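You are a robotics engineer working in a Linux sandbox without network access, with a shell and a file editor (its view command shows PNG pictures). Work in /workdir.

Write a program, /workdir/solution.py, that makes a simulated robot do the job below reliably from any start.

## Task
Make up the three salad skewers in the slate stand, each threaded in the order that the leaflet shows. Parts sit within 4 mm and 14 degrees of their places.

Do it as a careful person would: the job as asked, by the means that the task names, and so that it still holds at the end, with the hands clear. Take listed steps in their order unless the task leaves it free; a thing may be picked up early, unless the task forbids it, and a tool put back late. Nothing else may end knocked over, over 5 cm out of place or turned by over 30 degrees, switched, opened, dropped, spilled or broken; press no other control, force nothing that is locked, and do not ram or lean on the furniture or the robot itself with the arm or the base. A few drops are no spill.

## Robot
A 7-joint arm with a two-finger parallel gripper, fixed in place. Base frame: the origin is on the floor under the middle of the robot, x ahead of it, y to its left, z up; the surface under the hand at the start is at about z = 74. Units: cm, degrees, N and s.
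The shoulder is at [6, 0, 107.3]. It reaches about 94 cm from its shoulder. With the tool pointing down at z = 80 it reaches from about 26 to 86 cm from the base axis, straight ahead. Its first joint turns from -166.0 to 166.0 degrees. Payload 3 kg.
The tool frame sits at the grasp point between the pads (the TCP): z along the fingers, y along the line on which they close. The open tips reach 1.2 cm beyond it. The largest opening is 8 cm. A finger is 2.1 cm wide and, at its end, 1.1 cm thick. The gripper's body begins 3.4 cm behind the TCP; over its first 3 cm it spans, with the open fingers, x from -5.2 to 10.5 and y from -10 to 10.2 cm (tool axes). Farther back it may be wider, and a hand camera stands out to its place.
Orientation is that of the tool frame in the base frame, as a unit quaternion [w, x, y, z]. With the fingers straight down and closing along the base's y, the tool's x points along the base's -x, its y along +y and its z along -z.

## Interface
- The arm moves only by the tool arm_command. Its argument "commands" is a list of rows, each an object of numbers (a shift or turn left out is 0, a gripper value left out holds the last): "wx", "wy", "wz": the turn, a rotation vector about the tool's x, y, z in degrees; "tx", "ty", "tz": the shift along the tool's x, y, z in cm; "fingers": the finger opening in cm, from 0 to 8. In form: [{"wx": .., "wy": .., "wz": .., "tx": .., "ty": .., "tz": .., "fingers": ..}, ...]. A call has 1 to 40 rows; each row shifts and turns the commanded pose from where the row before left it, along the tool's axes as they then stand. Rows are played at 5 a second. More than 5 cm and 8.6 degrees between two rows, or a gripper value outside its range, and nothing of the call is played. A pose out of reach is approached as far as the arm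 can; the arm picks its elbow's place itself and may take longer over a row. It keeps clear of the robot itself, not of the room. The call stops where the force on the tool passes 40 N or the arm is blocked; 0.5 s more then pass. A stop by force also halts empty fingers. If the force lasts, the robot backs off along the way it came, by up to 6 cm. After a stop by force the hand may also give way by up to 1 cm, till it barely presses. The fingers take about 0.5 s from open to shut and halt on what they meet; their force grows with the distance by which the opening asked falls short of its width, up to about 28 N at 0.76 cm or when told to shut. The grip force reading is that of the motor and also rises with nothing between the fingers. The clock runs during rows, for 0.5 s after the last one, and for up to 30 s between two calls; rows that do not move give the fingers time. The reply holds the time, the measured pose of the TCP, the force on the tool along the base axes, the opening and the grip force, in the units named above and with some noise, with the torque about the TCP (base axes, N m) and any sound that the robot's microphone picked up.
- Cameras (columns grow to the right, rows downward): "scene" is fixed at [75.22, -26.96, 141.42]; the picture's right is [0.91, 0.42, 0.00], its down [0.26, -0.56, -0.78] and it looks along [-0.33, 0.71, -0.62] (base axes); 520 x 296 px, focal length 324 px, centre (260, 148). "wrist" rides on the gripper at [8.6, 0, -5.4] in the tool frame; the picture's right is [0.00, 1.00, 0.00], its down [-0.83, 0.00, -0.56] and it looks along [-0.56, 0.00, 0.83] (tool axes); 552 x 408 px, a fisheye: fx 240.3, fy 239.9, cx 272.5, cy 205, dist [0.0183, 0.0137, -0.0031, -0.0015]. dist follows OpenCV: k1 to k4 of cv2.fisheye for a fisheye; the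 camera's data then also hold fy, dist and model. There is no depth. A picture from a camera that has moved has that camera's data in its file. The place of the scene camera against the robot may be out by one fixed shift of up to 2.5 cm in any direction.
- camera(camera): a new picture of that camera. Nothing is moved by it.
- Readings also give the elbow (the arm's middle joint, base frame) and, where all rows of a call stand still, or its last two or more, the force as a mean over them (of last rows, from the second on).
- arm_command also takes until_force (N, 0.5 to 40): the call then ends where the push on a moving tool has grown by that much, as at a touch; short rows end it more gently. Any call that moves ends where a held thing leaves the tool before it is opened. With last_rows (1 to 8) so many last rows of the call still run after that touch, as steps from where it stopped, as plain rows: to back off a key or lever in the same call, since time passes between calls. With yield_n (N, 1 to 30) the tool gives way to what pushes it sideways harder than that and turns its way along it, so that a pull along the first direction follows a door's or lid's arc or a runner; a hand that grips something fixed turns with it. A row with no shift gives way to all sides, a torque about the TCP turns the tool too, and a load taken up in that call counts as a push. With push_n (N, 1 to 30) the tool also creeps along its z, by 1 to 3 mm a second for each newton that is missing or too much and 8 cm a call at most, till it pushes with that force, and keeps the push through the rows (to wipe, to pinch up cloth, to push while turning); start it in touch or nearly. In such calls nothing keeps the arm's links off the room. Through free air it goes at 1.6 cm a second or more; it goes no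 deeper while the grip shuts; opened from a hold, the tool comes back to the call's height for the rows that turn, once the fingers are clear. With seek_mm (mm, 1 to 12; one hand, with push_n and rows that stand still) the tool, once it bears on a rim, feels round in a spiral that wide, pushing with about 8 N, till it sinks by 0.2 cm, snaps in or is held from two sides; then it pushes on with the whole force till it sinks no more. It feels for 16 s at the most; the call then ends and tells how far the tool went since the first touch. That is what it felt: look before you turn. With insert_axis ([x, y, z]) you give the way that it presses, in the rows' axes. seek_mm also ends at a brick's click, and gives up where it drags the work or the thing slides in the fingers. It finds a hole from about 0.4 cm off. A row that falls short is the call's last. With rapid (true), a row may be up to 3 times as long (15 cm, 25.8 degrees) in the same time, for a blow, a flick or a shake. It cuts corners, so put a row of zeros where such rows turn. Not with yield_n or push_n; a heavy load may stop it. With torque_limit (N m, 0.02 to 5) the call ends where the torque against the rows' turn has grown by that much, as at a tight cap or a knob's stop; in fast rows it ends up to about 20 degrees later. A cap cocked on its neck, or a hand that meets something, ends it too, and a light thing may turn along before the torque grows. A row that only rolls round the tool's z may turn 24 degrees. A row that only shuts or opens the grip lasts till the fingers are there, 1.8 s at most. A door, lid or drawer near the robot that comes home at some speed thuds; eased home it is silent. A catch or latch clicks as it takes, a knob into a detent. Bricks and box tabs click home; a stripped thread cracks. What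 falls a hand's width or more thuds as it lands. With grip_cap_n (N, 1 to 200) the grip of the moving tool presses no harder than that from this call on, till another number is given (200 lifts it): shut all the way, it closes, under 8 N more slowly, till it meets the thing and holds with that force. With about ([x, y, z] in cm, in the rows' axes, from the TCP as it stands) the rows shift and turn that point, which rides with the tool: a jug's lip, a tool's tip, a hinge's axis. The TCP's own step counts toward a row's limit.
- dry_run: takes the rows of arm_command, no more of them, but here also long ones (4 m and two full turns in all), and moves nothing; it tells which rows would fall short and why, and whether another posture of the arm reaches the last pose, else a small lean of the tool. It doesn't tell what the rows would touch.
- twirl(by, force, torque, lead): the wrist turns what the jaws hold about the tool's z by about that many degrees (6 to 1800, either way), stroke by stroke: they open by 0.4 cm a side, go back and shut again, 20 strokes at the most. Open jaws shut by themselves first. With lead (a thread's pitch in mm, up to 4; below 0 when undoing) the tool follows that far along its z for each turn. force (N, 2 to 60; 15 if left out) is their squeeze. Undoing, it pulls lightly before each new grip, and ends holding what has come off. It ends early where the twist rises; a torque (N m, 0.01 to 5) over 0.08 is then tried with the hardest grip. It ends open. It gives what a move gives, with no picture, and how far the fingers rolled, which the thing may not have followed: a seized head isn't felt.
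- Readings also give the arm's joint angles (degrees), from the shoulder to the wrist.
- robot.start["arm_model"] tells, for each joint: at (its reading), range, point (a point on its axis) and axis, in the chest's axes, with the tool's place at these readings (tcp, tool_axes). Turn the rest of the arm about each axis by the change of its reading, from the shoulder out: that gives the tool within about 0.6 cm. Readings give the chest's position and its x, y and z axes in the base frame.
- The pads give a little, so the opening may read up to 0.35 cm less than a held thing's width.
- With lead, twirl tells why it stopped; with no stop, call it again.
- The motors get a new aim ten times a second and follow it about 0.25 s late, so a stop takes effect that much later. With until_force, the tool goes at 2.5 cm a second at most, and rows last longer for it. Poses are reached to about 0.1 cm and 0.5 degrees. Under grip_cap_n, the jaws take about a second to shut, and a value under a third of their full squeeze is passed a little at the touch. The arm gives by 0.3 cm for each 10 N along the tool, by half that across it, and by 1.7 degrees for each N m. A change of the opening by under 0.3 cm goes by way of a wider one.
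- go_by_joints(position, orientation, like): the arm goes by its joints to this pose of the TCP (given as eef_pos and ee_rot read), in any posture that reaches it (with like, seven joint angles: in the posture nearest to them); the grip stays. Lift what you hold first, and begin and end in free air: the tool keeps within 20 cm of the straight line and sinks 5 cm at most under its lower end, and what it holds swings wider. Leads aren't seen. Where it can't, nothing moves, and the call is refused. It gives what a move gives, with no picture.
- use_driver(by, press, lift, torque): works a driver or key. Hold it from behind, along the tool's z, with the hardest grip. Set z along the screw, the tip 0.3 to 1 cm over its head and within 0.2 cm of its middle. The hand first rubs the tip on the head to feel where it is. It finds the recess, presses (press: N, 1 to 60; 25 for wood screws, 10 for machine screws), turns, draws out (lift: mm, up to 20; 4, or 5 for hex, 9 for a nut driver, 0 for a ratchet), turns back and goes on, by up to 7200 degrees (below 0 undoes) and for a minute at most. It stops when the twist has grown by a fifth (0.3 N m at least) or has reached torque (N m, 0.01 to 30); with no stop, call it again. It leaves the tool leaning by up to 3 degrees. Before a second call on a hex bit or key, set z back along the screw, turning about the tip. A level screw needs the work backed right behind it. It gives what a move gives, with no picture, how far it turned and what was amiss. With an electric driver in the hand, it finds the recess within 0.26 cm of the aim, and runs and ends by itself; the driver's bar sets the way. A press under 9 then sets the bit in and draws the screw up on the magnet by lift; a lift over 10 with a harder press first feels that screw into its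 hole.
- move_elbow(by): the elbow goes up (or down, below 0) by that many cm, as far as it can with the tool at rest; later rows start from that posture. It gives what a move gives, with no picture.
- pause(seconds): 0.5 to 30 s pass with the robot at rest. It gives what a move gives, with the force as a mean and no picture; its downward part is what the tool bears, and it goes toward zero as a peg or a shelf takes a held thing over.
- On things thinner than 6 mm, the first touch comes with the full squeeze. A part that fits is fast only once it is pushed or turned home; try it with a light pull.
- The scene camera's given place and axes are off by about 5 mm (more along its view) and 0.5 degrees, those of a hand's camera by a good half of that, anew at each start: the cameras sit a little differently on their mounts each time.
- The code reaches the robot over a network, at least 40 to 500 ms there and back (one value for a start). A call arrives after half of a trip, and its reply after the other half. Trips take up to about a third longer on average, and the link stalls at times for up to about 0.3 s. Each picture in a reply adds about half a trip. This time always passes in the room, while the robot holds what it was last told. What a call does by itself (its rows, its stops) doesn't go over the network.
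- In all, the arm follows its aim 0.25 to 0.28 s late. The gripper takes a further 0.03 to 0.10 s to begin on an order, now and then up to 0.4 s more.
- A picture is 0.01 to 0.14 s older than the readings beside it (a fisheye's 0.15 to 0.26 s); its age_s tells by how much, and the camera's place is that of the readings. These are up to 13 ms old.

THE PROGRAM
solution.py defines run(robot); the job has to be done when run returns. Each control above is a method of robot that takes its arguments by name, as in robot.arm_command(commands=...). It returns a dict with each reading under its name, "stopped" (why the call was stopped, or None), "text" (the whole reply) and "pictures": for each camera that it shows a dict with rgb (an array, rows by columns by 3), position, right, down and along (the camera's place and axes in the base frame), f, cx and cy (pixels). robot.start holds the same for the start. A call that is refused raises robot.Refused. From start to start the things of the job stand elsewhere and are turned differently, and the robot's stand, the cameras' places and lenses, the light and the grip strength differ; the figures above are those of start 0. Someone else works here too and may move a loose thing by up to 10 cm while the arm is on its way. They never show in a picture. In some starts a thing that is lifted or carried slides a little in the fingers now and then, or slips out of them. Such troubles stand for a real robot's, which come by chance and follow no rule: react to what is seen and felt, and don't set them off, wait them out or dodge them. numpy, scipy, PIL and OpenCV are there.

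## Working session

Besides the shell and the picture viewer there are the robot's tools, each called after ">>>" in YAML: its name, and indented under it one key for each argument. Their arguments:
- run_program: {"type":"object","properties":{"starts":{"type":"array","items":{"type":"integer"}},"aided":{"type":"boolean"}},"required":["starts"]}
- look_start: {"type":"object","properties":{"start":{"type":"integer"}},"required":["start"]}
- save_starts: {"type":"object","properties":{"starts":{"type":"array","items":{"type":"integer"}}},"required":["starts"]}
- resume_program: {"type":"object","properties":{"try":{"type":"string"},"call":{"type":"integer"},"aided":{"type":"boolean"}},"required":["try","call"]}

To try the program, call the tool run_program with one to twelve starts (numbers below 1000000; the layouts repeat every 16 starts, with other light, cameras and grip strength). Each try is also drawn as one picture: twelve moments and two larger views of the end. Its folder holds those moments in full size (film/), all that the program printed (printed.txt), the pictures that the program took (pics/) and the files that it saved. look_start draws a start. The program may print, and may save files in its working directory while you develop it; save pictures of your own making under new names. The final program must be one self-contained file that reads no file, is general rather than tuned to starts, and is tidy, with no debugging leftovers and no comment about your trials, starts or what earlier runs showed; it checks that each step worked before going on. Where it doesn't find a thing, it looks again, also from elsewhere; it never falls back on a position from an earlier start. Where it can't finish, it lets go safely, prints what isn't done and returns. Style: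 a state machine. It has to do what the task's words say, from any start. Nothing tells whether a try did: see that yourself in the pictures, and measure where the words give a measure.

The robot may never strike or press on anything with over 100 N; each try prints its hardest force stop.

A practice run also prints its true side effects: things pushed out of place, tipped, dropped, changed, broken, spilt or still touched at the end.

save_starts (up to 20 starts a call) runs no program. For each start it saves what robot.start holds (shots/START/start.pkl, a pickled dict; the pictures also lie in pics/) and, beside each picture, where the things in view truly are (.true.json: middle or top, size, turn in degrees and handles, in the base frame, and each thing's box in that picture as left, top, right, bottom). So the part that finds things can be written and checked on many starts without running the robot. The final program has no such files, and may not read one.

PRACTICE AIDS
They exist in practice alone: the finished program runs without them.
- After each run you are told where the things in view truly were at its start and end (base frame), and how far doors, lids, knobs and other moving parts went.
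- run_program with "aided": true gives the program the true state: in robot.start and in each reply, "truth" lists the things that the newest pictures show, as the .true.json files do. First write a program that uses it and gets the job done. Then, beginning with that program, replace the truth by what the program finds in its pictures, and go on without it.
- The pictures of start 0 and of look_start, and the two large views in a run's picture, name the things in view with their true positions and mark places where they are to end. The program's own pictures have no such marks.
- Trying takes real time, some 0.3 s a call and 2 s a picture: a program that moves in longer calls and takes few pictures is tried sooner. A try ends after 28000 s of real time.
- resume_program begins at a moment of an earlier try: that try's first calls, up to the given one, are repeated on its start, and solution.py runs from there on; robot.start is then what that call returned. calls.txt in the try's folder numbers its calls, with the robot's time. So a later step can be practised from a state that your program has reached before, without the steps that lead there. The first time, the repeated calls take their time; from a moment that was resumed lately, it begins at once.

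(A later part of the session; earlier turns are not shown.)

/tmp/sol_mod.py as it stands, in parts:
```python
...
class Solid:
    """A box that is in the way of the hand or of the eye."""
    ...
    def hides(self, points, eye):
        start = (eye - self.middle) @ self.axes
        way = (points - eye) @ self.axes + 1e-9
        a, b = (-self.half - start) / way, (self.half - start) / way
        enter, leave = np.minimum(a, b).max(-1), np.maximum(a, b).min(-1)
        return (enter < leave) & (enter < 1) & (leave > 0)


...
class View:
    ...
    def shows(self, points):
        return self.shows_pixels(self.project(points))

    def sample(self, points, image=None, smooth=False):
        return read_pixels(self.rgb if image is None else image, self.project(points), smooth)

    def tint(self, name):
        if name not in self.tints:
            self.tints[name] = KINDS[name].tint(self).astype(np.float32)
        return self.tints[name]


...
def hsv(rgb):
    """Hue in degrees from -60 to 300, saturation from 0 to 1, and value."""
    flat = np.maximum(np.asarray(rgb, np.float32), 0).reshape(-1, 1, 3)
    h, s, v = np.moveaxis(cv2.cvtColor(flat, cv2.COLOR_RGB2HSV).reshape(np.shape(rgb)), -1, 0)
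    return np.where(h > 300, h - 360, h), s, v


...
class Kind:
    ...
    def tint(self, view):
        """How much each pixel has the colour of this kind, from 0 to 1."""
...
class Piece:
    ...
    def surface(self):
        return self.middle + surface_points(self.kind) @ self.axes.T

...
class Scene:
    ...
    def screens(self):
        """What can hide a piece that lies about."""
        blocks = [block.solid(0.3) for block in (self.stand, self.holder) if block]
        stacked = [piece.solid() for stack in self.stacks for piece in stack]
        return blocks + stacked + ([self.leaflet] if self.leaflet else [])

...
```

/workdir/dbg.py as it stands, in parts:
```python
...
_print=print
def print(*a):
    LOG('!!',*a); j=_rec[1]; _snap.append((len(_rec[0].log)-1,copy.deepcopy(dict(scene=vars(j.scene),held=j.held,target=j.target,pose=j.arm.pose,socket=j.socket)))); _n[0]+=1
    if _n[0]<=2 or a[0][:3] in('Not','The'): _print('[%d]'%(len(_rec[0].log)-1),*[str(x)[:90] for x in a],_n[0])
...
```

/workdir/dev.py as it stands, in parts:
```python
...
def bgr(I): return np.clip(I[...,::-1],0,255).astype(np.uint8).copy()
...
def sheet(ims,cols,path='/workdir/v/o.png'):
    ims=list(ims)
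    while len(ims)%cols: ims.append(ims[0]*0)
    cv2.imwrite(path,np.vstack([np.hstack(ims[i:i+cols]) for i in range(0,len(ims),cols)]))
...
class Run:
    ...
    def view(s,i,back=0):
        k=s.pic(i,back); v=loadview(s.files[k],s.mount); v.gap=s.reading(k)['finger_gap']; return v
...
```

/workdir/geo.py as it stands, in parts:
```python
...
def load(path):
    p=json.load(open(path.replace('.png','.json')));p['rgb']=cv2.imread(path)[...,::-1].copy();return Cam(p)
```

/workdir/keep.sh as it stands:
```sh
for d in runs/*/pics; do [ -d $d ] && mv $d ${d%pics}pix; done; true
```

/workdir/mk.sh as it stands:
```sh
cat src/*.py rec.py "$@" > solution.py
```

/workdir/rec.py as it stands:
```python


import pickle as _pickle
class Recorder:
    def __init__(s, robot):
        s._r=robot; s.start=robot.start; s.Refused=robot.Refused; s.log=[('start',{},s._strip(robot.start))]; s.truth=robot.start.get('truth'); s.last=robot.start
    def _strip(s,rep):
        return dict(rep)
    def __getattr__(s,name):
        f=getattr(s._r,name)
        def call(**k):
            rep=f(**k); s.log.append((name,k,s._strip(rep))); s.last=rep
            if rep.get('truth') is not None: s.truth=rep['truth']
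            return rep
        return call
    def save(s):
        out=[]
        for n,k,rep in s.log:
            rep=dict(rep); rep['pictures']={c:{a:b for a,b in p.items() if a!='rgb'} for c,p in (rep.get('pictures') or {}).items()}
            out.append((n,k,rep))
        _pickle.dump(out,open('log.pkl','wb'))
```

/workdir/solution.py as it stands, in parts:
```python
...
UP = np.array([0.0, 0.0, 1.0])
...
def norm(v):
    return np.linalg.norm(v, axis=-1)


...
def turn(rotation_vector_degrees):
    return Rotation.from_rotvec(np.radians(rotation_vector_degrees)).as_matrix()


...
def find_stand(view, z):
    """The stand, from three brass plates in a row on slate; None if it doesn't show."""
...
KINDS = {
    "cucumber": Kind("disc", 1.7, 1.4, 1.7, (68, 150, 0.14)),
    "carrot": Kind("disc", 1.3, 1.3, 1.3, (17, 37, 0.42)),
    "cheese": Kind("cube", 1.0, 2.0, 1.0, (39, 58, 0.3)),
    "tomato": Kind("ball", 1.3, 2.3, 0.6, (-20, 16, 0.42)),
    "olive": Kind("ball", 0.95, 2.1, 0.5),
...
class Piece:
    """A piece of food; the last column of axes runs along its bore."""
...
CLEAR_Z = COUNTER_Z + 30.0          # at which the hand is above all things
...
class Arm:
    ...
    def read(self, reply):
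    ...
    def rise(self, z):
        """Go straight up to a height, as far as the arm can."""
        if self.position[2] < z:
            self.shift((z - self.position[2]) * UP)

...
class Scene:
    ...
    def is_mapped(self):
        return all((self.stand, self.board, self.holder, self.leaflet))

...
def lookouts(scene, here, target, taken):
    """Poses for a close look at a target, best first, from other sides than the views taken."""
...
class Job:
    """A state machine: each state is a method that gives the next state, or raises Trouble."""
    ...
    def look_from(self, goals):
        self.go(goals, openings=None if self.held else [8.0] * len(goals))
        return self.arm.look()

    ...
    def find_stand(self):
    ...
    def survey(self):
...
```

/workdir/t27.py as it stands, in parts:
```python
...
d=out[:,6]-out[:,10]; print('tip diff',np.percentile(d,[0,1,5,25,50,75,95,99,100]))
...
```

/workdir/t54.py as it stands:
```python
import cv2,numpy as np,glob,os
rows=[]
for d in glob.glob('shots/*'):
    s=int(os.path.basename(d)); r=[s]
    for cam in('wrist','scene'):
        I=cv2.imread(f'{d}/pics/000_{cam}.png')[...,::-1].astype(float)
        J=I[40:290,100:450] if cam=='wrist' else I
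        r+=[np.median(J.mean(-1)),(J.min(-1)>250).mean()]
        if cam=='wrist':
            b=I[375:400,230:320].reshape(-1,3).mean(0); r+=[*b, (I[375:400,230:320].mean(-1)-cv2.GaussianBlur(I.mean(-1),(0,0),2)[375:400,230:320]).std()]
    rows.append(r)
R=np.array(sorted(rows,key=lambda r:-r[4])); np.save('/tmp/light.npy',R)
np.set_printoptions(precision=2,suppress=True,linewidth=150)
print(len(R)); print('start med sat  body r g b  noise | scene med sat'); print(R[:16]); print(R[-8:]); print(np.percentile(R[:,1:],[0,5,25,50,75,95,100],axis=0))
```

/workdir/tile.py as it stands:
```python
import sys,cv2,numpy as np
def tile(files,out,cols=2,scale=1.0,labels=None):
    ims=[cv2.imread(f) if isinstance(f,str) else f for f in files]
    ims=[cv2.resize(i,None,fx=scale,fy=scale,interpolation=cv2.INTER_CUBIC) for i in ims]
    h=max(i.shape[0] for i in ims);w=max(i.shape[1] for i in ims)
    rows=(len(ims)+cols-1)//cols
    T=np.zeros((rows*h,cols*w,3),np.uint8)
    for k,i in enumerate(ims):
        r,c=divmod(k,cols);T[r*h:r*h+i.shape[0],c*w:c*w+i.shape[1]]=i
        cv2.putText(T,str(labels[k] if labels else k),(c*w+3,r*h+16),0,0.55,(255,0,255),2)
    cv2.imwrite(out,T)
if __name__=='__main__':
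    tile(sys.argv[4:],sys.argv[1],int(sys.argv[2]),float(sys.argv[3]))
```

View /workdir/v/o.png

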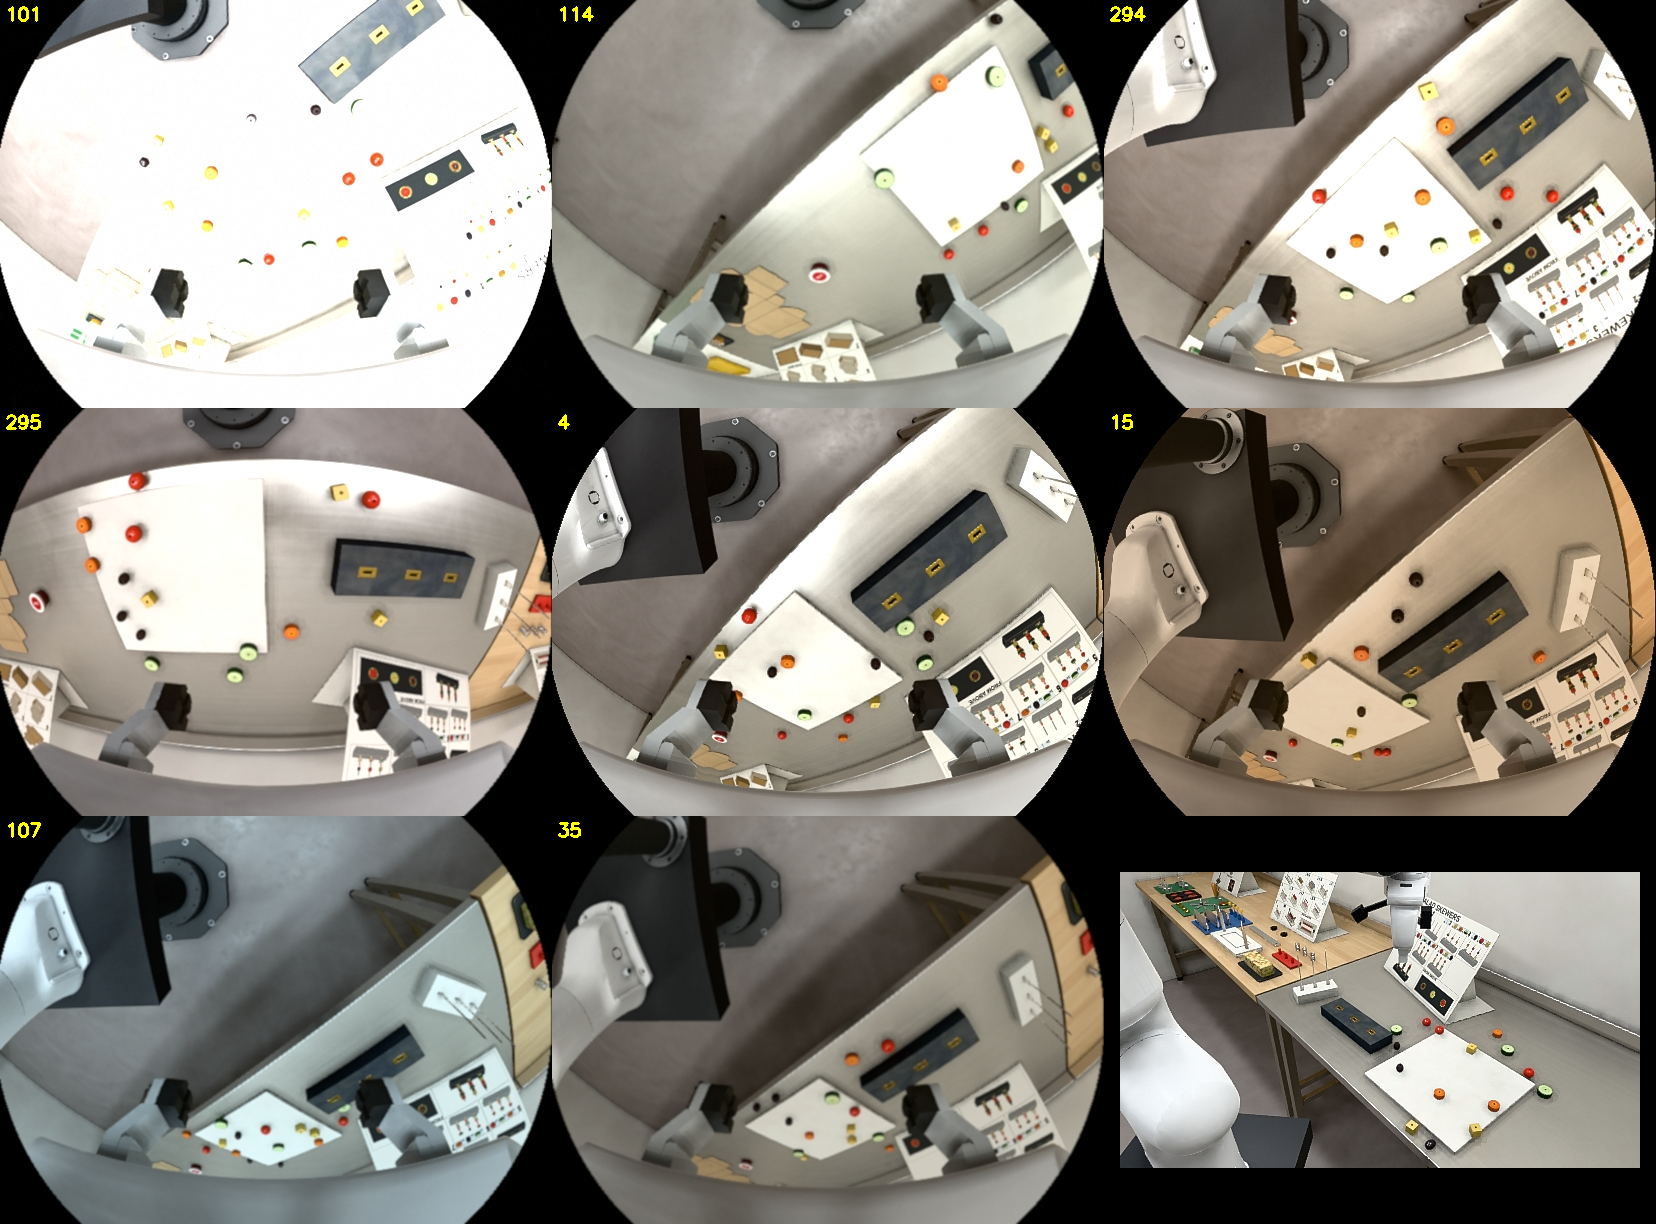

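```bash
cd /workdir
cat > collect.py <<'E'

def _collect(job, robot):
    job.find_stand()
    first=len(robot.log)
    try: job.survey()
    except Trouble as t: _print(t)
    meta=dict(survey=[i for i in range(first,len(robot.log)) if robot.log[i][0]=='camera'],close=[])
    P=[]
    for n,k,rep in robot.log:
        for t in rep.get('truth') or []:
            nm=[x for x in KINDS if x in t['name']]; c=np.array(t['centre'])
            if nm and not any(norm(p.middle-c)<1 for p in P): P.append(Piece(nm[0],c,turn(t['yaw']*UP)@turn([t['tilt'],0,0])))
    job.scene.loose=P; todo=list(P)
    while todo and job.scene.is_mapped():
        p=min(todo,key=lambda q:norm(q.middle-job.arm.position)); todo.remove(p); views=[]; idx=[]
        try:
            for _ in range(2 if p.tilt<8 else 4):
                views.append(job.look_from(lookouts(job.scene,job.arm.pose,p.middle,views))); idx.append(len(robot.log)-1)
        except Trouble as t: job.arm.rise(CLEAR_Z)
        meta['close'].append((p.name,p.middle,p.tilt,idx))
    L=job.scene.leaflet; meta['leaflet']=L and (L.middle,L.axes,L.half)
    _pickle.dump(meta,open('collect.pkl','wb'))
Job.run=lambda job:_collect(job,job.robot)
E
sh mk.sh dbg.py collect.py; python -c "import ast;ast.parse(open('solution.py').read())"
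```

```text
(no output)
```

>>> run_program:
  starts: [104,114,294,295,270,225,273,239,316,235,111,101]
  aided: true

```text
start 104: the program ran to its end; ended at 195 s after 166 calls; force stops 0; side effects: none; picture: runs/033_start104/film.png
truly, at the start (base frame, cm): steel skewer middle [10.2, 59.0, 82.5], turned 38.0 degrees; steel skewer middle [13.7, 61.8, 82.5], turned 38.0 degrees; steel skewer middle [17.2, 64.5, 82.5], turned 38.0 degrees; cucumber chunk middle [44.2, 53.0, 74.7], turned 99.0 degrees; cheese cube middle [53.2, 11.6, 76.2], turned 128.0 degrees; cherry tomato middle [38.0, 38.7, 75.3], turned -18.0 degrees; carrot chunk middle [52.4, 31.7, 75.8], turned 149.0 degrees; black olive middle [36.8, 50.6, 75.0], turned 107.0 degrees; carrot chunk middle [57.0, 20.1, 75.8], turned 154.0 degrees; cherry tomato middle [54.7, 47.2, 76.3], turned -40.0 degrees; cucumber chunk middle [78.6, 33.8, 74.7], turned -67.0 degrees; black olive middle [65.4, 12.2, 74.9], turned 43.0 degrees; cheese cube middle [35.2, 25.0, 75.0], turned 140.0 degrees; cheese cube middle [46.1, 14.3, 75.0], turned 99.0 degrees; black olive middle [67.1, 27.6, 76.2], turned 93.0 degrees; carrot chunk middle [55.4, 39.4, 75.8], turned 128.0 degrees
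truly, at the end (base frame, cm): steel skewer middle [10.2, 59.0, 82.5], turned 38.0 degrees; steel skewer middle [13.7, 61.8, 82.5], turned 38.0 degrees; steel skewer middle [17.2, 64.5, 82.5], turned 38.0 degrees; cucumber chunk middle [44.2, 53.0, 74.7], turned 99.0 degrees; cheese cube middle [53.2, 11.6, 76.2], turned 128.0 degrees; cherry tomato middle [38.0, 38.7, 75.3], turned -18.0 degrees; carrot chunk middle [52.4, 31.7, 75.8], turned 149.0 degrees; black olive middle [36.8, 50.6, 75.0], turned 107.0 degrees; carrot chunk middle [57.0, 20.1, 75.8], turned 154.0 degrees; cherry tomato middle [54.7, 47.2, 76.3], turned -40.0 degrees; cucumber chunk middle [78.6, 33.8, 74.7], turned -67.0 degrees; black olive middle [65.4, 12.2, 74.9], turned 43.0 degrees; cheese cube middle [35.2, 25.0, 75.0], turned 140.0 degrees; cheese cube middle [46.1, 14.3, 75.0], turned 99.0 degrees; black olive middle [67.1, 27.6, 76.2], turned 93.0 degrees; carrot chunk middle [55.4, 39.4, 75.8], turned 128.0 degrees

start 114: the program ran to its end; ended at 174 s after 142 calls; force stops 0; side effects: none; picture: runs/033_start114/film.png
truly, at the start (base frame, cm): steel skewer middle [9.5, 71.8, 82.5], turned 11.0 degrees; steel skewer middle [13.9, 72.6, 82.5], turned 11.0 degrees; steel skewer middle [18.3, 73.5, 82.5], turned 11.0 degrees; cucumber chunk middle [54.9, 16.1, 75.9], turned 70.0 degrees; cheese cube middle [45.5, 53.5, 75.0], turned -128.0 degrees; cherry tomato middle [75.1, 35.8, 75.1], turned -163.0 degrees; carrot chunk middle [23.3, 67.8, 74.6], turned -1.0 degrees; black olive middle [14.7, 48.5, 75.0], turned 75.0 degrees; carrot chunk middle [50.9, 44.4, 75.8], turned -163.0 degrees; cherry tomato middle [37.3, 55.6, 75.1], turned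 167.0 degrees; cucumber chunk middle [35.3, 33.2, 75.9], turned -160.0 degrees; black olive middle [60.2, 44.8, 76.2], turned -57.0 degrees; cheese cube middle [65.1, 33.1, 76.2], turned -140.0 degrees; cheese cube middle [43.2, 49.3, 75.0], turned 173.0 degrees; black olive middle [25.7, 32.5, 75.0], turned 118.0 degrees; carrot chunk middle [38.2, 23.4, 75.3], turned 126.0 degrees
truly, at the end (base frame, cm): steel skewer middle [9.5, 71.8, 82.5], turned 11.0 degrees; steel skewer middle [13.9, 72.6, 82.5], turned 11.0 degrees; steel skewer middle [18.3, 73.5, 82.5], turned 11.0 degrees; cucumber chunk middle [54.9, 16.1, 75.9], turned 70.0 degrees; cheese cube middle [45.5, 53.5, 75.0], turned -128.0 degrees; cherry tomato middle [75.1, 35.8, 75.1], turned -163.0 degrees; carrot chunk middle [23.3, 67.8, 74.6], turned -1.0 degrees; black olive middle [14.7, 48.5, 75.0], turned 75.0 degrees; carrot chunk middle [50.9, 44.4, 75.8], turned -163.0 degrees; cherry tomato middle [37.3, 55.6, 75.1], turned 167.0 degrees; cucumber chunk middle [35.3, 33.2, 75.9], turned -160.0 degrees; black olive middle [60.2, 44.8, 76.2], turned -57.0 degrees; cheese cube middle [65.1, 33.1, 76.2], turned -140.0 degrees; cheese cube middle [43.2, 49.3, 75.0], turned 173.0 degrees; black olive middle [25.7, 32.5, 75.0], turned 118.0 degrees; carrot chunk middle [38.2, 23.4, 75.3], turned 126.0 degrees

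start 294: the program ran to its end; ended at 181 s after 132 calls; force stops 0; side effects: none; picture: runs/033_start294/film.png
truly, at the start (base frame, cm): steel skewer middle [2.8, 71.7, 82.5], turned 73.0 degrees; steel skewer middle [4.2, 76.0, 82.5], turned 73.0 degrees; steel skewer middle [5.5, 80.2, 82.5], turned 73.0 degrees; cucumber chunk middle [39.1, 46.1, 75.9], turned 20.0 degrees; cheese cube middle [11.1, 41.1, 75.0], turned -65.0 degrees; cherry tomato middle [28.2, 24.3, 75.1], turned 116.0 degrees; carrot chunk middle [37.7, 30.3, 75.8], turned 167.0 degrees; black olive middle [40.7, 25.1, 76.2], turned 70.0 degrees; carrot chunk middle [16.2, 44.2, 74.6], turned -158.0 degrees; cherry tomato middle [27.9, 68.9, 75.1], turned 25.0 degrees; cucumber chunk middle [57.9, 41.9, 74.7], turned 135.0 degrees; black olive middle [34.6, 57.8, 75.0], turned 109.0 degrees; cheese cube middle [34.7, 36.7, 76.2], turned 116.0 degrees; cheese cube middle [36.7, 53.0, 76.2], turned -67.0 degrees; black olive middle [39.9, 35.5, 76.2], turned -26.0 degrees; carrot chunk middle [28.0, 41.6, 75.8], turned -52.0 degrees
truly, at the end (base frame, cm): cucumber chunk middle [39.1, 46.1, 75.9], turned 20.0 degrees; cheese cube middle [11.1, 41.1, 75.0], turned -65.0 degrees; cherry tomato middle [28.2, 24.3, 75.1], turned 116.0 degrees; carrot chunk middle [37.7, 30.3, 75.8], turned 167.0 degrees; black olive middle [40.7, 25.1, 76.2], turned 70.0 degrees; carrot chunk middle [16.2, 44.2, 74.6], turned -158.0 degrees; cucumber chunk middle [57.9, 41.9, 74.7], turned 135.0 degrees; cheese cube middle [34.7, 36.7, 76.2], turned 116.0 degrees; cheese cube middle [36.7, 53.0, 76.2], turned -67.0 degrees; black olive middle [39.9, 35.5, 76.2], turned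 -26.0 degrees; carrot chunk middle [28.0, 41.6, 75.8], turned -52.0 degrees; cucumber chunk middle [56.4, 26.7, 74.7], turned -104.0 degrees; white garnish board middle [39.3, 36.8, 74.6], turned -45.0 degrees

start 295: the program ran to its end; ended at 182 s after 140 calls; force stops 0; side effects: none; picture: runs/033_start295/film.png
truly, at the start (base frame, cm): steel skewer middle [44.9, 59.2, 82.5], turned 16.0 degrees; steel skewer middle [49.2, 60.5, 82.5], turned 16.0 degrees; steel skewer middle [53.5, 61.7, 82.5], turned 16.0 degrees; cucumber chunk middle [61.7, 8.9, 75.9], turned 167.0 degrees; cheese cube middle [54.8, 32.3, 75.0], turned 61.0 degrees; cherry tomato middle [34.8, 26.7, 75.1], turned -65.0 degrees; carrot chunk middle [43.2, -17.2, 75.8], turned 130.0 degrees; black olive middle [57.8, -11.4, 76.2], turned 32.0 degrees; carrot chunk middle [36.2, -16.5, 75.8], turned 51.0 degrees; cherry tomato middle [38.8, -6.9, 76.3], turned 18.0 degrees; cucumber chunk middle [67.2, -12.8, 74.7], turned 78.0 degrees; black olive middle [46.1, -10.9, 76.2], turned -100.0 degrees; cheese cube middle [34.2, 22.1, 75.0], turned -164.0 degrees; cheese cube middle [50.0, -7.1, 76.2], turned 115.0 degrees; black olive middle [53.5, -14.2, 76.2], turned -73.0 degrees; carrot chunk middle [57.9, 16.6, 74.6], turned -113.0 degrees
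truly, at the end (base frame, cm): steel skewer middle [44.9, 59.2, 82.5], turned 16.0 degrees; steel skewer middle [49.2, 60.5, 82.5], turned 16.0 degrees; steel skewer middle [53.5, 61.7, 82.5], turned 16.0 degrees; cucumber chunk middle [61.7, 8.9, 75.9], turned 167.0 degrees; cheese cube middle [54.8, 32.3, 75.0], turned 61.0 degrees; cherry tomato middle [34.8, 26.7, 75.1], turned -65.0 degrees; carrot chunk middle [43.2, -17.2, 75.8], turned 130.0 degrees; black olive middle [57.8, -11.4, 76.2], turned 32.0 degrees; carrot chunk middle [36.2, -16.5, 75.8], turned 51.0 degrees; cherry tomato middle [38.8, -6.9, 76.3], turned 18.0 degrees; cucumber chunk middle [67.2, -12.8, 74.7], turned 78.0 degrees; black olive middle [46.1, -10.9, 76.2], turned -100.0 degrees; cheese cube middle [34.2, 22.1, 75.0], turned -164.0 degrees; cheese cube middle [50.0, -7.1, 76.2], turned 115.0 degrees; black olive middle [53.5, -14.2, 76.2], turned -73.0 degrees; carrot chunk middle [57.9, 16.6, 74.6], turned -113.0 degrees

start 270: the program ran to its end; ended at 170 s after 144 calls; force stops 0; side effects: none; picture: runs/033_start270/film.png
truly, at the start (base frame, cm): steel skewer middle [48.3, 56.7, 82.5], turned 13.0 degrees; steel skewer middle [52.7, 57.7, 82.5], turned 13.0 degrees; steel skewer middle [57.1, 58.7, 82.5], turned 13.0 degrees; cucumber chunk middle [64.7, 12.9, 75.9], turned 95.0 degrees; cheese cube middle [62.0, -6.6, 76.2], turned 19.0 degrees; cherry tomato middle [41.8, 3.8, 75.1], turned -37.0 degrees; carrot chunk middle [70.8, 26.3, 74.6], turned 25.0 degrees; black olive middle [57.0, -12.8, 76.2], turned 2.0 degrees; carrot chunk middle [48.8, 9.8, 75.8], turned -2.0 degrees; cherry tomato middle [68.7, -18.0, 75.3], turned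 -130.0 degrees; cucumber chunk middle [79.3, -5.2, 74.7], turned 13.0 degrees; black olive middle [78.6, 5.3, 75.0], turned -25.0 degrees; cheese cube middle [69.9, 19.3, 75.0], turned 8.0 degrees; cheese cube middle [67.3, -3.0, 76.2], turned -89.0 degrees; black olive middle [44.3, 18.2, 75.0], turned -3.0 degrees; carrot chunk middle [49.2, 18.7, 75.2], turned 6.0 degrees
truly, at the end (base frame, cm): steel skewer middle [48.3, 56.7, 82.5], turned 13.0 degrees; steel skewer middle [52.7, 57.7, 82.5], turned 13.0 degrees; steel skewer middle [57.1, 58.7, 82.5], turned 13.0 degrees; cucumber chunk middle [64.7, 12.9, 75.9], turned 95.0 degrees; cheese cube middle [62.0, -6.6, 76.2], turned 19.0 degrees; cherry tomato middle [41.8, 3.8, 75.1], turned -37.0 degrees; carrot chunk middle [70.8, 26.3, 74.6], turned 25.0 degrees; black olive middle [57.0, -12.8, 76.2], turned 2.0 degrees; carrot chunk middle [48.8, 9.8, 75.8], turned -2.0 degrees; cherry tomato middle [68.7, -18.0, 75.3], turned -130.0 degrees; cucumber chunk middle [79.3, -5.2, 74.7], turned 13.0 degrees; black olive middle [78.6, 5.3, 75.0], turned -25.0 degrees; cheese cube middle [69.9, 19.3, 75.0], turned 8.0 degrees; cheese cube middle [67.3, -3.0, 76.2], turned -89.0 degrees; black olive middle [44.3, 18.2, 75.0], turned -3.0 degrees; carrot chunk middle [49.2, 18.7, 75.2], turned 6.0 degrees

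start 225: the program ran to its end; ended at 166 s after 128 calls; force stops 0; side effects: none; picture: runs/033_start225/film.png
truly, at the start (base frame, cm): steel skewer middle [1.0, 75.4, 82.5], turned 64.0 degrees; steel skewer middle [2.9, 79.5, 82.5], turned 64.0 degrees; steel skewer middle [4.9, 83.5, 82.5], turned 64.0 degrees; cucumber chunk middle [33.2, 63.7, 74.7], turned 146.0 degrees; cheese cube middle [28.7, 38.7, 75.0], turned 171.0 degrees; cherry tomato middle [50.3, 40.0, 76.3], turned 110.0 degrees; carrot chunk middle [33.5, 75.4, 74.6], turned -33.0 degrees; black olive middle [41.1, 27.6, 75.0], turned -70.0 degrees; carrot chunk middle [43.5, 40.9, 75.8], turned 8.0 degrees; cherry tomato middle [40.0, 56.3, 76.3], turned -42.0 degrees; cucumber chunk middle [35.6, 42.0, 75.9], turned 125.0 degrees; black olive middle [61.1, 38.6, 76.2], turned 155.0 degrees; cheese cube middle [64.0, 51.3, 75.0], turned 92.0 degrees; cheese cube middle [57.5, 48.7, 76.2], turned -29.0 degrees; black olive middle [49.0, 58.1, 76.2], turned 115.0 degrees; carrot chunk middle [61.9, 46.7, 75.8], turned 177.0 degrees
truly, at the end (base frame, cm): steel skewer middle [1.0, 75.4, 82.5], turned 64.0 degrees; steel skewer middle [2.9, 79.5, 82.5], turned 64.0 degrees; steel skewer middle [4.9, 83.5, 82.5], turned 64.0 degrees; cucumber chunk middle [33.2, 63.7, 74.7], turned 146.0 degrees; cheese cube middle [28.7, 38.7, 75.0], turned 171.0 degrees; cherry tomato middle [50.3, 40.0, 76.3], turned 110.0 degrees; carrot chunk middle [33.5, 75.4, 74.6], turned -33.0 degrees; black olive middle [41.1, 27.6, 75.0], turned -70.0 degrees; carrot chunk middle [43.5, 40.9, 75.8], turned 8.0 degrees; cherry tomato middle [40.0, 56.3, 76.3], turned -42.0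 degrees; cucumber chunk middle [35.6, 42.0, 75.9], turned 125.0 degrees; black olive middle [61.1, 38.6, 76.2], turned 155.0 degrees; cheese cube middle [64.0, 51.3, 75.0], turned 92.0 degrees; cheese cube middle [57.5, 48.7, 76.2], turned -29.0 degrees; black olive middle [49.0, 58.1, 76.2], turned 115.0 degrees; carrot chunk middle [61.9, 46.7, 75.8], turned 177.0 degrees

start 273: the program ran to its end; ended at 149 s after 129 calls; force stops 0; side effects: none; picture: runs/033_start273/film.png
truly, at the start (base frame, cm): steel skewer middle [1.0, 75.4, 82.5], turned 64.0 degrees; steel skewer middle [2.9, 79.5, 82.5], turned 64.0 degrees; steel skewer middle [4.9, 83.5, 82.5], turned 64.0 degrees; cucumber chunk middle [33.2, 63.7, 74.7], turned 146.0 degrees; cheese cube middle [28.7, 38.7, 75.0], turned 171.0 degrees; cherry tomato middle [50.3, 40.0, 76.3], turned 110.0 degrees; carrot chunk middle [33.5, 75.4, 74.6], turned -33.0 degrees; black olive middle [41.1, 27.6, 75.0], turned -70.0 degrees; carrot chunk middle [43.5, 40.9, 75.8], turned 8.0 degrees; cherry tomato middle [40.0, 56.3, 76.3], turned -42.0 degrees; cucumber chunk middle [35.6, 42.0, 75.9], turned 125.0 degrees; black olive middle [61.1, 38.6, 76.2], turned 155.0 degrees; cheese cube middle [64.0, 51.3, 75.0], turned 92.0 degrees; cheese cube middle [57.5, 48.7, 76.2], turned -30.0 degrees; black olive middle [49.0, 58.1, 76.2], turned 115.0 degrees; carrot chunk middle [61.9, 46.7, 75.8], turned 177.0 degrees
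truly, at the end (base frame, cm): steel skewer middle [1.0, 75.4, 82.5], turned 64.0 degrees; steel skewer middle [2.9, 79.5, 82.5], turned 64.0 degrees; steel skewer middle [4.9, 83.5, 82.5], turned 64.0 degrees; cucumber chunk middle [33.2, 63.7, 74.7], turned 146.0 degrees; cheese cube middle [28.7, 38.7, 75.0], turned 171.0 degrees; cherry tomato middle [50.3, 40.0, 76.3], turned 110.0 degrees; carrot chunk middle [33.5, 75.4, 74.6], turned -33.0 degrees; black olive middle [41.1, 27.6, 75.0], turned -70.0 degrees; carrot chunk middle [43.5, 40.9, 75.8], turned 8.0 degrees; cherry tomato middle [40.0, 56.3, 76.3], turned -42.0 degrees; cucumber chunk middle [35.6, 42.0, 75.9], turned 125.0 degrees; black olive middle [61.1, 38.6, 76.2], turned 155.0 degrees; cheese cube middle [64.0, 51.3, 75.0], turned 92.0 degrees; cheese cube middle [57.5, 48.7, 76.2], turned -30.0 degrees; black olive middle [49.0, 58.1, 76.2], turned 115.0 degrees; carrot chunk middle [61.9, 46.7, 75.8], turned 177.0 degrees

start 239: the program ran to its end; ended at 267 s after 180 calls; force stops 0; side effects: none; picture: runs/033_start239/film.png
truly, at the start (base frame, cm): steel skewer middle [0.0, 69.8, 82.5], turned 15.0 degrees; steel skewer middle [4.3, 71.0, 82.5], turned 15.0 degrees; steel skewer middle [8.7, 72.1, 82.5], turned 15.0 degrees; cucumber chunk middle [32.0, 44.6, 74.7], turned -169.0 degrees; cheese cube middle [44.1, 31.7, 76.2], turned 157.0 degrees; cherry tomato middle [58.8, 40.9, 75.1], turned 44.0 degrees; carrot chunk middle [20.6, 71.0, 74.6], turned 7.0 degrees; black olive middle [4.0, 42.9, 75.0], turned 99.0 degrees; carrot chunk middle [18.1, 35.1, 74.6], turned -76.0 degrees; cherry tomato middle [55.2, 13.5, 75.2], turned -148.0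 degrees; cucumber chunk middle [51.3, 27.3, 75.9], turned -137.0 degrees; black olive middle [10.0, 40.7, 75.0], turned 2.0 degrees; cheese cube middle [62.6, 32.0, 75.0], turned 23.0 degrees; cheese cube middle [19.7, 25.7, 75.0], turned 36.0 degrees; black olive middle [33.9, 34.5, 76.2], turned -39.0 degrees; carrot chunk middle [34.8, 9.5, 74.6], turned -139.0 degrees
truly, at the end (base frame, cm): steel skewer middle [0.0, 69.8, 82.5], turned 15.0 degrees; steel skewer middle [4.3, 71.0, 82.5], turned 15.0 degrees; steel skewer middle [8.7, 72.1, 82.5], turned 15.0 degrees; cucumber chunk middle [32.0, 44.6, 74.7], turned -169.0 degrees; cheese cube middle [44.1, 31.7, 76.2], turned 157.0 degrees; carrot chunk middle [20.6, 71.0, 74.6], turned 7.0 degrees; black olive middle [4.0, 42.9, 75.0], turned 99.0 degrees; carrot chunk middle [18.1, 35.1, 74.6], turned -76.0 degrees; cherry tomato middle [55.2, 13.5, 75.2], turned -148.0 degrees; cucumber chunk middle [51.3, 27.3, 75.9], turned -137.0 degrees; black olive middle [10.0, 40.7, 75.0], turned 2.0 degrees; cheese cube middle [19.7, 25.7, 75.0], turned 36.0 degrees; black olive middle [33.9, 34.5, 76.2], turned -39.0 degrees; carrot chunk middle [34.8, 9.5, 74.6], turned -139.0 degrees; cucumber chunk middle [46.9, 9.8, 74.7], turned -94.0 degrees; skewer leaflet middle [35.4, 79.4, 87.3], turned -53.0 degrees

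start 316: the program ran to its end; ended at 161 s after 133 calls; force stops 0; side effects: none; picture: runs/033_start316/film.png
truly, at the start (base frame, cm): steel skewer middle [18.6, 69.8, 82.5], turned 53.0 degrees; steel skewer middle [21.3, 73.4, 82.5], turned 53.0 degrees; steel skewer middle [24.0, 77.0, 82.5], turned 53.0 degrees; cucumber chunk middle [50.2, 44.1, 75.9], turned 37.0 degrees; cheese cube middle [68.1, 40.7, 75.0], turned 72.0 degrees; cherry tomato middle [32.0, 27.2, 75.1], turned 124.0 degrees; carrot chunk middle [43.8, 60.0, 74.6], turned -34.0 degrees; black olive middle [45.2, 15.5, 75.0], turned -67.0 degrees; carrot chunk middle [63.9, 19.4, 75.8], turned 151.0 degrees; cherry tomato middle [56.4, 19.9, 76.3], turned 9.0 degrees; cucumber chunk middle [72.8, 26.6, 75.9], turned -75.0 degrees; black olive middle [45.6, 53.4, 75.0], turned 75.0 degrees; cheese cube middle [27.3, 41.2, 75.0], turned -105.0 degrees; cheese cube middle [64.7, 38.4, 76.2], turned 150.0 degrees; black olive middle [73.0, 34.6, 75.0], turned 158.0 degrees; carrot chunk middle [44.9, 38.7, 75.8], turned 51.0 degrees
truly, at the end (base frame, cm): steel skewer middle [18.6, 69.8, 82.5], turned 53.0 degrees; steel skewer middle [21.3, 73.4, 82.5], turned 53.0 degrees; steel skewer middle [24.0, 77.0, 82.5], turned 53.0 degrees; cucumber chunk middle [50.2, 44.1, 75.9], turned 37.0 degrees; cheese cube middle [68.1, 40.7, 75.0], turned 72.0 degrees; cherry tomato middle [32.0, 27.2, 75.1], turned 124.0 degrees; carrot chunk middle [43.8, 60.0, 74.6], turned -34.0 degrees; black olive middle [45.2, 15.5, 75.0], turned -67.0 degrees; carrot chunk middle [63.9, 19.4, 75.8], turned 151.0 degrees; cherry tomato middle [56.4, 19.9, 76.3], turned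 9.0 degrees; cucumber chunk middle [72.8, 26.6, 75.9], turned -75.0 degrees; black olive middle [45.6, 53.4, 75.0], turned 75.0 degrees; cheese cube middle [27.3, 41.2, 75.0], turned -105.0 degrees; cheese cube middle [64.7, 38.4, 76.2], turned 150.0 degrees; black olive middle [73.0, 34.6, 75.0], turned 158.0 degrees; carrot chunk middle [44.9, 38.7, 75.8], turned 51.0 degrees

start 235: the program ran to its end; ended at 175 s after 140 calls; force stops 0; side effects: none; picture: runs/033_start235/film.png
truly, at the start (base frame, cm): steel skewer middle [11.9, 69.3, 82.5], turned 79.0 degrees; steel skewer middle [12.7, 73.7, 82.5], turned 79.0 degrees; steel skewer middle [13.6, 78.1, 82.5], turned 79.0 degrees; cucumber chunk middle [43.9, 58.3, 74.7], turned -47.0 degrees; cheese cube middle [53.7, 52.3, 76.2], turned -137.0 degrees; cherry tomato middle [68.1, 20.3, 75.2], turned -85.0 degrees; carrot chunk middle [67.7, 30.1, 75.8], turned 178.0 degrees; black olive middle [55.0, 32.1, 76.2], turned 140.0 degrees; carrot chunk middle [59.5, 16.0, 74.6], turned 33.0 degrees; cherry tomato middle [50.4, 59.6, 75.1], turned 156.0 degrees; cucumber chunk middle [62.8, 43.0, 75.9], turned -136.0 degrees; black olive middle [78.3, 44.0, 75.0], turned -132.0 degrees; cheese cube middle [51.1, 48.4, 76.2], turned 50.0 degrees; cheese cube middle [60.3, 27.1, 76.2], turned -2.0 degrees; black olive middle [75.0, 33.7, 75.0], turned -115.0 degrees; carrot chunk middle [60.2, 54.4, 75.8], turned -40.0 degrees
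truly, at the end (base frame, cm): steel skewer middle [11.9, 69.3, 82.5], turned 79.0 degrees; steel skewer middle [12.7, 73.7, 82.5], turned 79.0 degrees; steel skewer middle [13.6, 78.1, 82.5], turned 79.0 degrees; cucumber chunk middle [43.9, 58.3, 74.7], turned -47.0 degrees; cheese cube middle [53.7, 52.3, 76.2], turned -137.0 degrees; cherry tomato middle [68.1, 20.3, 75.2], turned -85.0 degrees; carrot chunk middle [67.7, 30.1, 75.8], turned 178.0 degrees; black olive middle [55.0, 32.1, 76.2], turned 140.0 degrees; carrot chunk middle [59.5, 16.0, 74.6], turned 33.0 degrees; cherry tomato middle [50.4, 59.6, 75.1], turned 156.0 degrees; cheese cube middle [51.1, 48.4, 76.2], turned 50.0 degrees; cheese cube middle [60.3, 27.1, 76.2], turned -2.0 degrees; carrot chunk middle [60.2, 54.4, 75.8], turned -40.0 degrees; cucumber chunk middle [49.7, 28.4, 75.9], turned 169.0 degrees; cherry tomato middle [51.4, 39.5, 76.3], turned -136.0 degrees; slate stand middle [31.8, 60.1, 75.7], turned -45.0 degrees

start 111: the program ran to its end; ended at 271 s after 181 calls; force stops 0; side effects: none; picture: runs/033_start111/film.png
truly, at the start (base frame, cm): steel skewer middle [0.0, 69.8, 82.5], turned 15.0 degrees; steel skewer middle [4.3, 71.0, 82.5], turned 15.0 degrees; steel skewer middle [8.7, 72.1, 82.5], turned 15.0 degrees; cucumber chunk middle [32.0, 44.6, 74.7], turned -169.0 degrees; cheese cube middle [44.1, 31.7, 76.2], turned 157.0 degrees; cherry tomato middle [58.8, 40.9, 75.1], turned 44.0 degrees; carrot chunk middle [20.6, 71.0, 74.6], turned 7.0 degrees; black olive middle [4.0, 42.9, 75.0], turned 99.0 degrees; carrot chunk middle [18.1, 35.1, 74.6], turned -76.0 degrees; cherry tomato middle [55.2, 13.5, 75.2], turned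 -148.0 degrees; cucumber chunk middle [51.3, 27.3, 75.9], turned -137.0 degrees; black olive middle [10.0, 40.7, 75.0], turned 2.0 degrees; cheese cube middle [62.6, 32.0, 75.0], turned 23.0 degrees; cheese cube middle [19.7, 25.7, 75.0], turned 36.0 degrees; black olive middle [33.9, 34.5, 76.2], turned -39.0 degrees; carrot chunk middle [34.8, 9.5, 74.6], turned -139.0 degrees
truly, at the end (base frame, cm): steel skewer middle [0.0, 69.8, 82.5], turned 15.0 degrees; steel skewer middle [4.3, 71.0, 82.5], turned 15.0 degrees; steel skewer middle [8.7, 72.1, 82.5], turned 15.0 degrees; cucumber chunk middle [32.0, 44.6, 74.7], turned -169.0 degrees; carrot chunk middle [20.6, 71.0, 74.6], turned 7.0 degrees; black olive middle [4.0, 42.9, 75.0], turned 99.0 degrees; carrot chunk middle [18.1, 35.1, 74.6], turned -76.0 degrees; black olive middle [10.0, 40.7, 75.0], turned 2.0 degrees; cheese cube middle [19.7, 25.7, 75.0], turned 36.0 degrees; black olive middle [33.9, 34.5, 76.2], turned -39.0 degrees; carrot chunk middle [34.8, 9.5, 74.6], turned -139.0 degrees; cucumber chunk middle [46.9, 9.8, 74.7], turned -94.0 degrees; skewer leaflet middle [35.4, 79.4, 87.3], turned -53.0 degrees; white skewer holder middle [4.3, 71.0, 75.7], turned 15.0 degrees; slate stand middle [14.1, 49.5, 75.7], turned -45.0 degrees; press spring middle [-9.5, 93.7, 75.6], turned -45.0 degrees

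start 101: the program ran to its end; ended at 69 s after 49 calls; force stops 0; side effects: none; picture: runs/033_start101/film.png
truly, at the start (base frame, cm): steel skewer middle [1.5, 71.5, 82.5], turned 31.0 degrees; steel skewer middle [5.3, 73.8, 82.5], turned 31.0 degrees; steel skewer middle [9.2, 76.0, 82.5], turned 31.0 degrees; cucumber chunk middle [70.6, 34.5, 74.7], turned 124.0 degrees; cheese cube middle [52.2, 20.2, 76.2], turned 103.0 degrees; cherry tomato middle [68.1, 40.4, 75.1], turned -107.0 degrees; carrot chunk middle [57.3, 27.7, 75.8], turned -88.0 degrees; black olive middle [35.5, 37.9, 76.2], turned -29.0 degrees; carrot chunk middle [45.1, 30.3, 75.8], turned 141.0 degrees; cherry tomato middle [46.1, 54.9, 76.3], turned 13.0 degrees; cucumber chunk middle [64.6, 49.5, 74.7], turned 40.0 degrees; black olive middle [42.8, 16.8, 74.9], turned 132.0 degrees; cheese cube middle [39.0, 20.6, 75.0], turned 53.0 degrees; cheese cube middle [54.4, 47.3, 76.2], turned -129.0 degrees; black olive middle [34.2, 48.1, 75.0], turned 179.0 degrees; carrot chunk middle [63.1, 57.0, 74.6], turned 165.0 degrees
truly, at the end (base frame, cm): steel skewer middle [1.5, 71.5, 82.5], turned 31.0 degrees; steel skewer middle [5.3, 73.8, 82.5], turned 31.0 degrees; steel skewer middle [9.2, 76.0, 82.5], turned 31.0 degrees; cucumber chunk middle [70.6, 34.5, 74.7], turned 124.0 degrees; cheese cube middle [52.2, 20.2, 76.2], turned 103.0 degrees; cherry tomato middle [68.1, 40.4, 75.1], turned -107.0 degrees; carrot chunk middle [57.3, 27.7, 75.8], turned -88.0 degrees; black olive middle [35.5, 37.9, 76.2], turned -29.0 degrees; carrot chunk middle [45.1, 30.3, 75.8], turned 141.0 degrees; cherry tomato middle [46.1, 54.9, 76.3], turned 13.0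 degrees; cucumber chunk middle [64.6, 49.5, 74.7], turned 40.0 degrees; black olive middle [42.8, 16.8, 74.9], turned 132.0 degrees; cheese cube middle [39.0, 20.6, 75.0], turned 53.0 degrees; cheese cube middle [54.4, 47.3, 76.2], turned -129.0 degrees; black olive middle [34.2, 48.1, 75.0], turned 179.0 degrees; carrot chunk middle [63.1, 57.0, 74.6], turned 165.0 degrees
the holder, the leaflet or the board doesn't show
```

```bash
cd /workdir; sh keep.sh; ls runs/026_start104/pix | wc -l
```

```text
0ls: cannot access 'runs/026_start104/pix': No such file or directory
```

```bash
cd /workdir; ls runs/033_start104/pix | wc -l; cat >> dev.py <<'E'

class Coll(Run):
    def __init__(s,d):
        Run.__init__(s,d); s.meta=pickle.load(open(s.d+'/collect.pkl','rb')); s.n=int(s.d.split('start')[1])
        s.scene=sc=Scene(); sc.stand,sc.board,sc.holder=s.stand,s.board,s.holder; sc.leaflet=s.meta['leaflet'] and Solid(*s.meta['leaflet'])
        s.P=[]
        for n,k,rep in s.L:
            for t in rep.get('truth') or []:
                nm=[x for x in KINDS if x in t['name']]; c=np.array(t['centre'])
                if nm and not any(norm(p.middle-c)<1 for p in s.P): s.P.append(Piece(nm[0],c,turn(t['yaw']*UP)@turn([t['tilt'],0,0])))
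    def survey(s): return [s.view(i) for i in s.meta['survey']]
def colls(pat='033_*'): return [Coll(d) for d in sorted(glob.glob('/workdir/runs/'+pat))]
S.LOG=lambda *a:None
E
cat > t55.py <<'E'
# colour statistics of each kind in the survey pictures
from dev import *
for C in colls():
    if C.n==101: continue
    V=C.survey(); line='%3d cast %s'%(C.n,np.median([ (v.raw.astype(float).mean((0,1))/v.rgb.mean((0,1))) for v in V],0))
    for name in KINDS:
        H=[]
        for p in C.P:
            if p.name!=name: continue
            pts=p.middle+0.6*(p.surface()-p.middle)
            for v in V:
                if v.shows(pts).all() and v.origin[2]-74>0.4*norm(p.middle-v.origin) and not any(s.hides(p.middle,v.origin) for s in C.scene.screens()):
                    H.append(np.c_[np.stack(hsv(v.sample(pts)),-1),v.sample(pts,v.tint(name))])
        H=np.vstack(H); q=np.percentile(H,[10,50,90],axis=0)
        line+=' | %s h%3.0f-%3.0f s%.2f v%3.0f t%.2f'%(name[:3],q[0,0],q[2,0],q[1,1],q[1,2],H[:,3].mean())
    print(line,len(C.P))
E
python t55.py; python - <<'E'
import sys; sys.path.insert(0,'/workdir')
from dev import *
ims=[]
for s in (104,114,294,270,239,101):
    C=Coll(f'033_start{s}'); V=C.survey(); ims+=[bgr(V[5].raw)]
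sheet(ims,3)
E
```

```text
110
104 cast [1.07 1.01 0.92] | cuc h 83- 99 s0.20 v240 t0.79 | car h 21- 29 s0.62 v235 t0.97 | che h 46- 77 s0.27 v237 t0.38 | tom h  6- 12 s0.83 v217 t0.99 | oli h  4- 34 s0.32 v 61 t0.99 15
111 cast [1.11 1.01 0.88] | cuc h 82- 94 s0.25 v163 t0.98 | car h 25- 31 s0.89 v159 t1.00 | che h 46- 49 s0.54 v162 t0.99 | tom h  7- 13 s0.95 v131 t0.99 | oli h 14- 39 s0.68 v 26 t0.97 13
114 cast [1.03 1.03 0.95] | cuc h 87- 99 s0.18 v240 t0.78 | car h 23- 28 s0.76 v222 t1.00 | che h 45- 48 s0.48 v203 t0.99 | tom h  5- 11 s0.86 v188 t1.00 | oli h-12-227 s0.20 v 49 t0.97 13
225 cast [1.12 1.   0.88] | cuc h 88-130 s0.19 v254 t0.74 | car h 26- 32 s0.75 v225 t0.97 | che h 47- 64 s0.40 v225 t0.57 | tom h  5- 12 s0.85 v212 t0.97 | oli h 15- 31 s0.43 v 60 t0.96 13
235 cast [0.97 1.03 1.01] | cuc h 84- 99 s0.23 v202 t0.99 | car h 24- 29 s0.84 v198 t1.00 | che h 45- 48 s0.52 v191 t1.00 | tom h  4- 11 s0.90 v164 t1.00 | oli h -4- 38 s0.29 v 30 t0.97 14
239 cast [1.15 1.01 0.83] | cuc h 80-102 s0.22 v215 t0.94 | car h 26- 31 s0.83 v212 t1.00 | che h 47- 56 s0.49 v196 t0.93 | tom h  7- 14 s0.93 v165 t0.99 | oli h 21- 42 s0.51 v 48 t0.96 13
270 cast [1.14 1.01 0.85] | cuc h 82- 97 s0.22 v227 t0.98 | car h 25- 31 s0.82 v214 t1.00 | che h 46- 53 s0.48 v200 t0.93 | tom h  5- 13 s0.84 v195 t0.99 | oli h 22- 36 s0.50 v 48 t0.98 13
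273 cast [1.09 1.03 0.88] | cuc h 82- 94 s0.22 v200 t0.94 | car h 24- 30 s0.81 v188 t0.97 | che h 45- 48 s0.50 v169 t0.97 | tom h  6- 14 s0.90 v163 t0.98 | oli h 24- 38 s0.55 v 42 t0.97 13
294 cast [1.07 1.01 0.92] | cuc h 82- 96 s0.21 v232 t0.90 | car h 24- 30 s0.77 v232 t1.00 | che h 46- 58 s0.53 v209 t0.89 | tom h  5- 12 s0.90 v189 t0.98 | oli h 10- 32 s0.48 v 44 t0.99 14
295 cast [1.05 1.   0.95] | cuc h 85- 94 s0.23 v221 t1.00 | car h 24- 29 s0.80 v223 t1.00 | che h 46- 49 s0.50 v207 t0.98 | tom h  3- 12 s0.82 v198 t0.98 | oli h 10- 31 s0.41 v 44 t0.99 13
316 cast [1.11 1.02 0.87] | cuc h 76- 93 s0.25 v176 t0.97 | car h 23- 29 s0.83 v176 t0.99 | che h 45- 48 s0.53 v154 t0.92 | tom h  5- 13 s0.86 v168 t0.99 | oli h 20- 34 s0.67 v 30 t0.99 13
```

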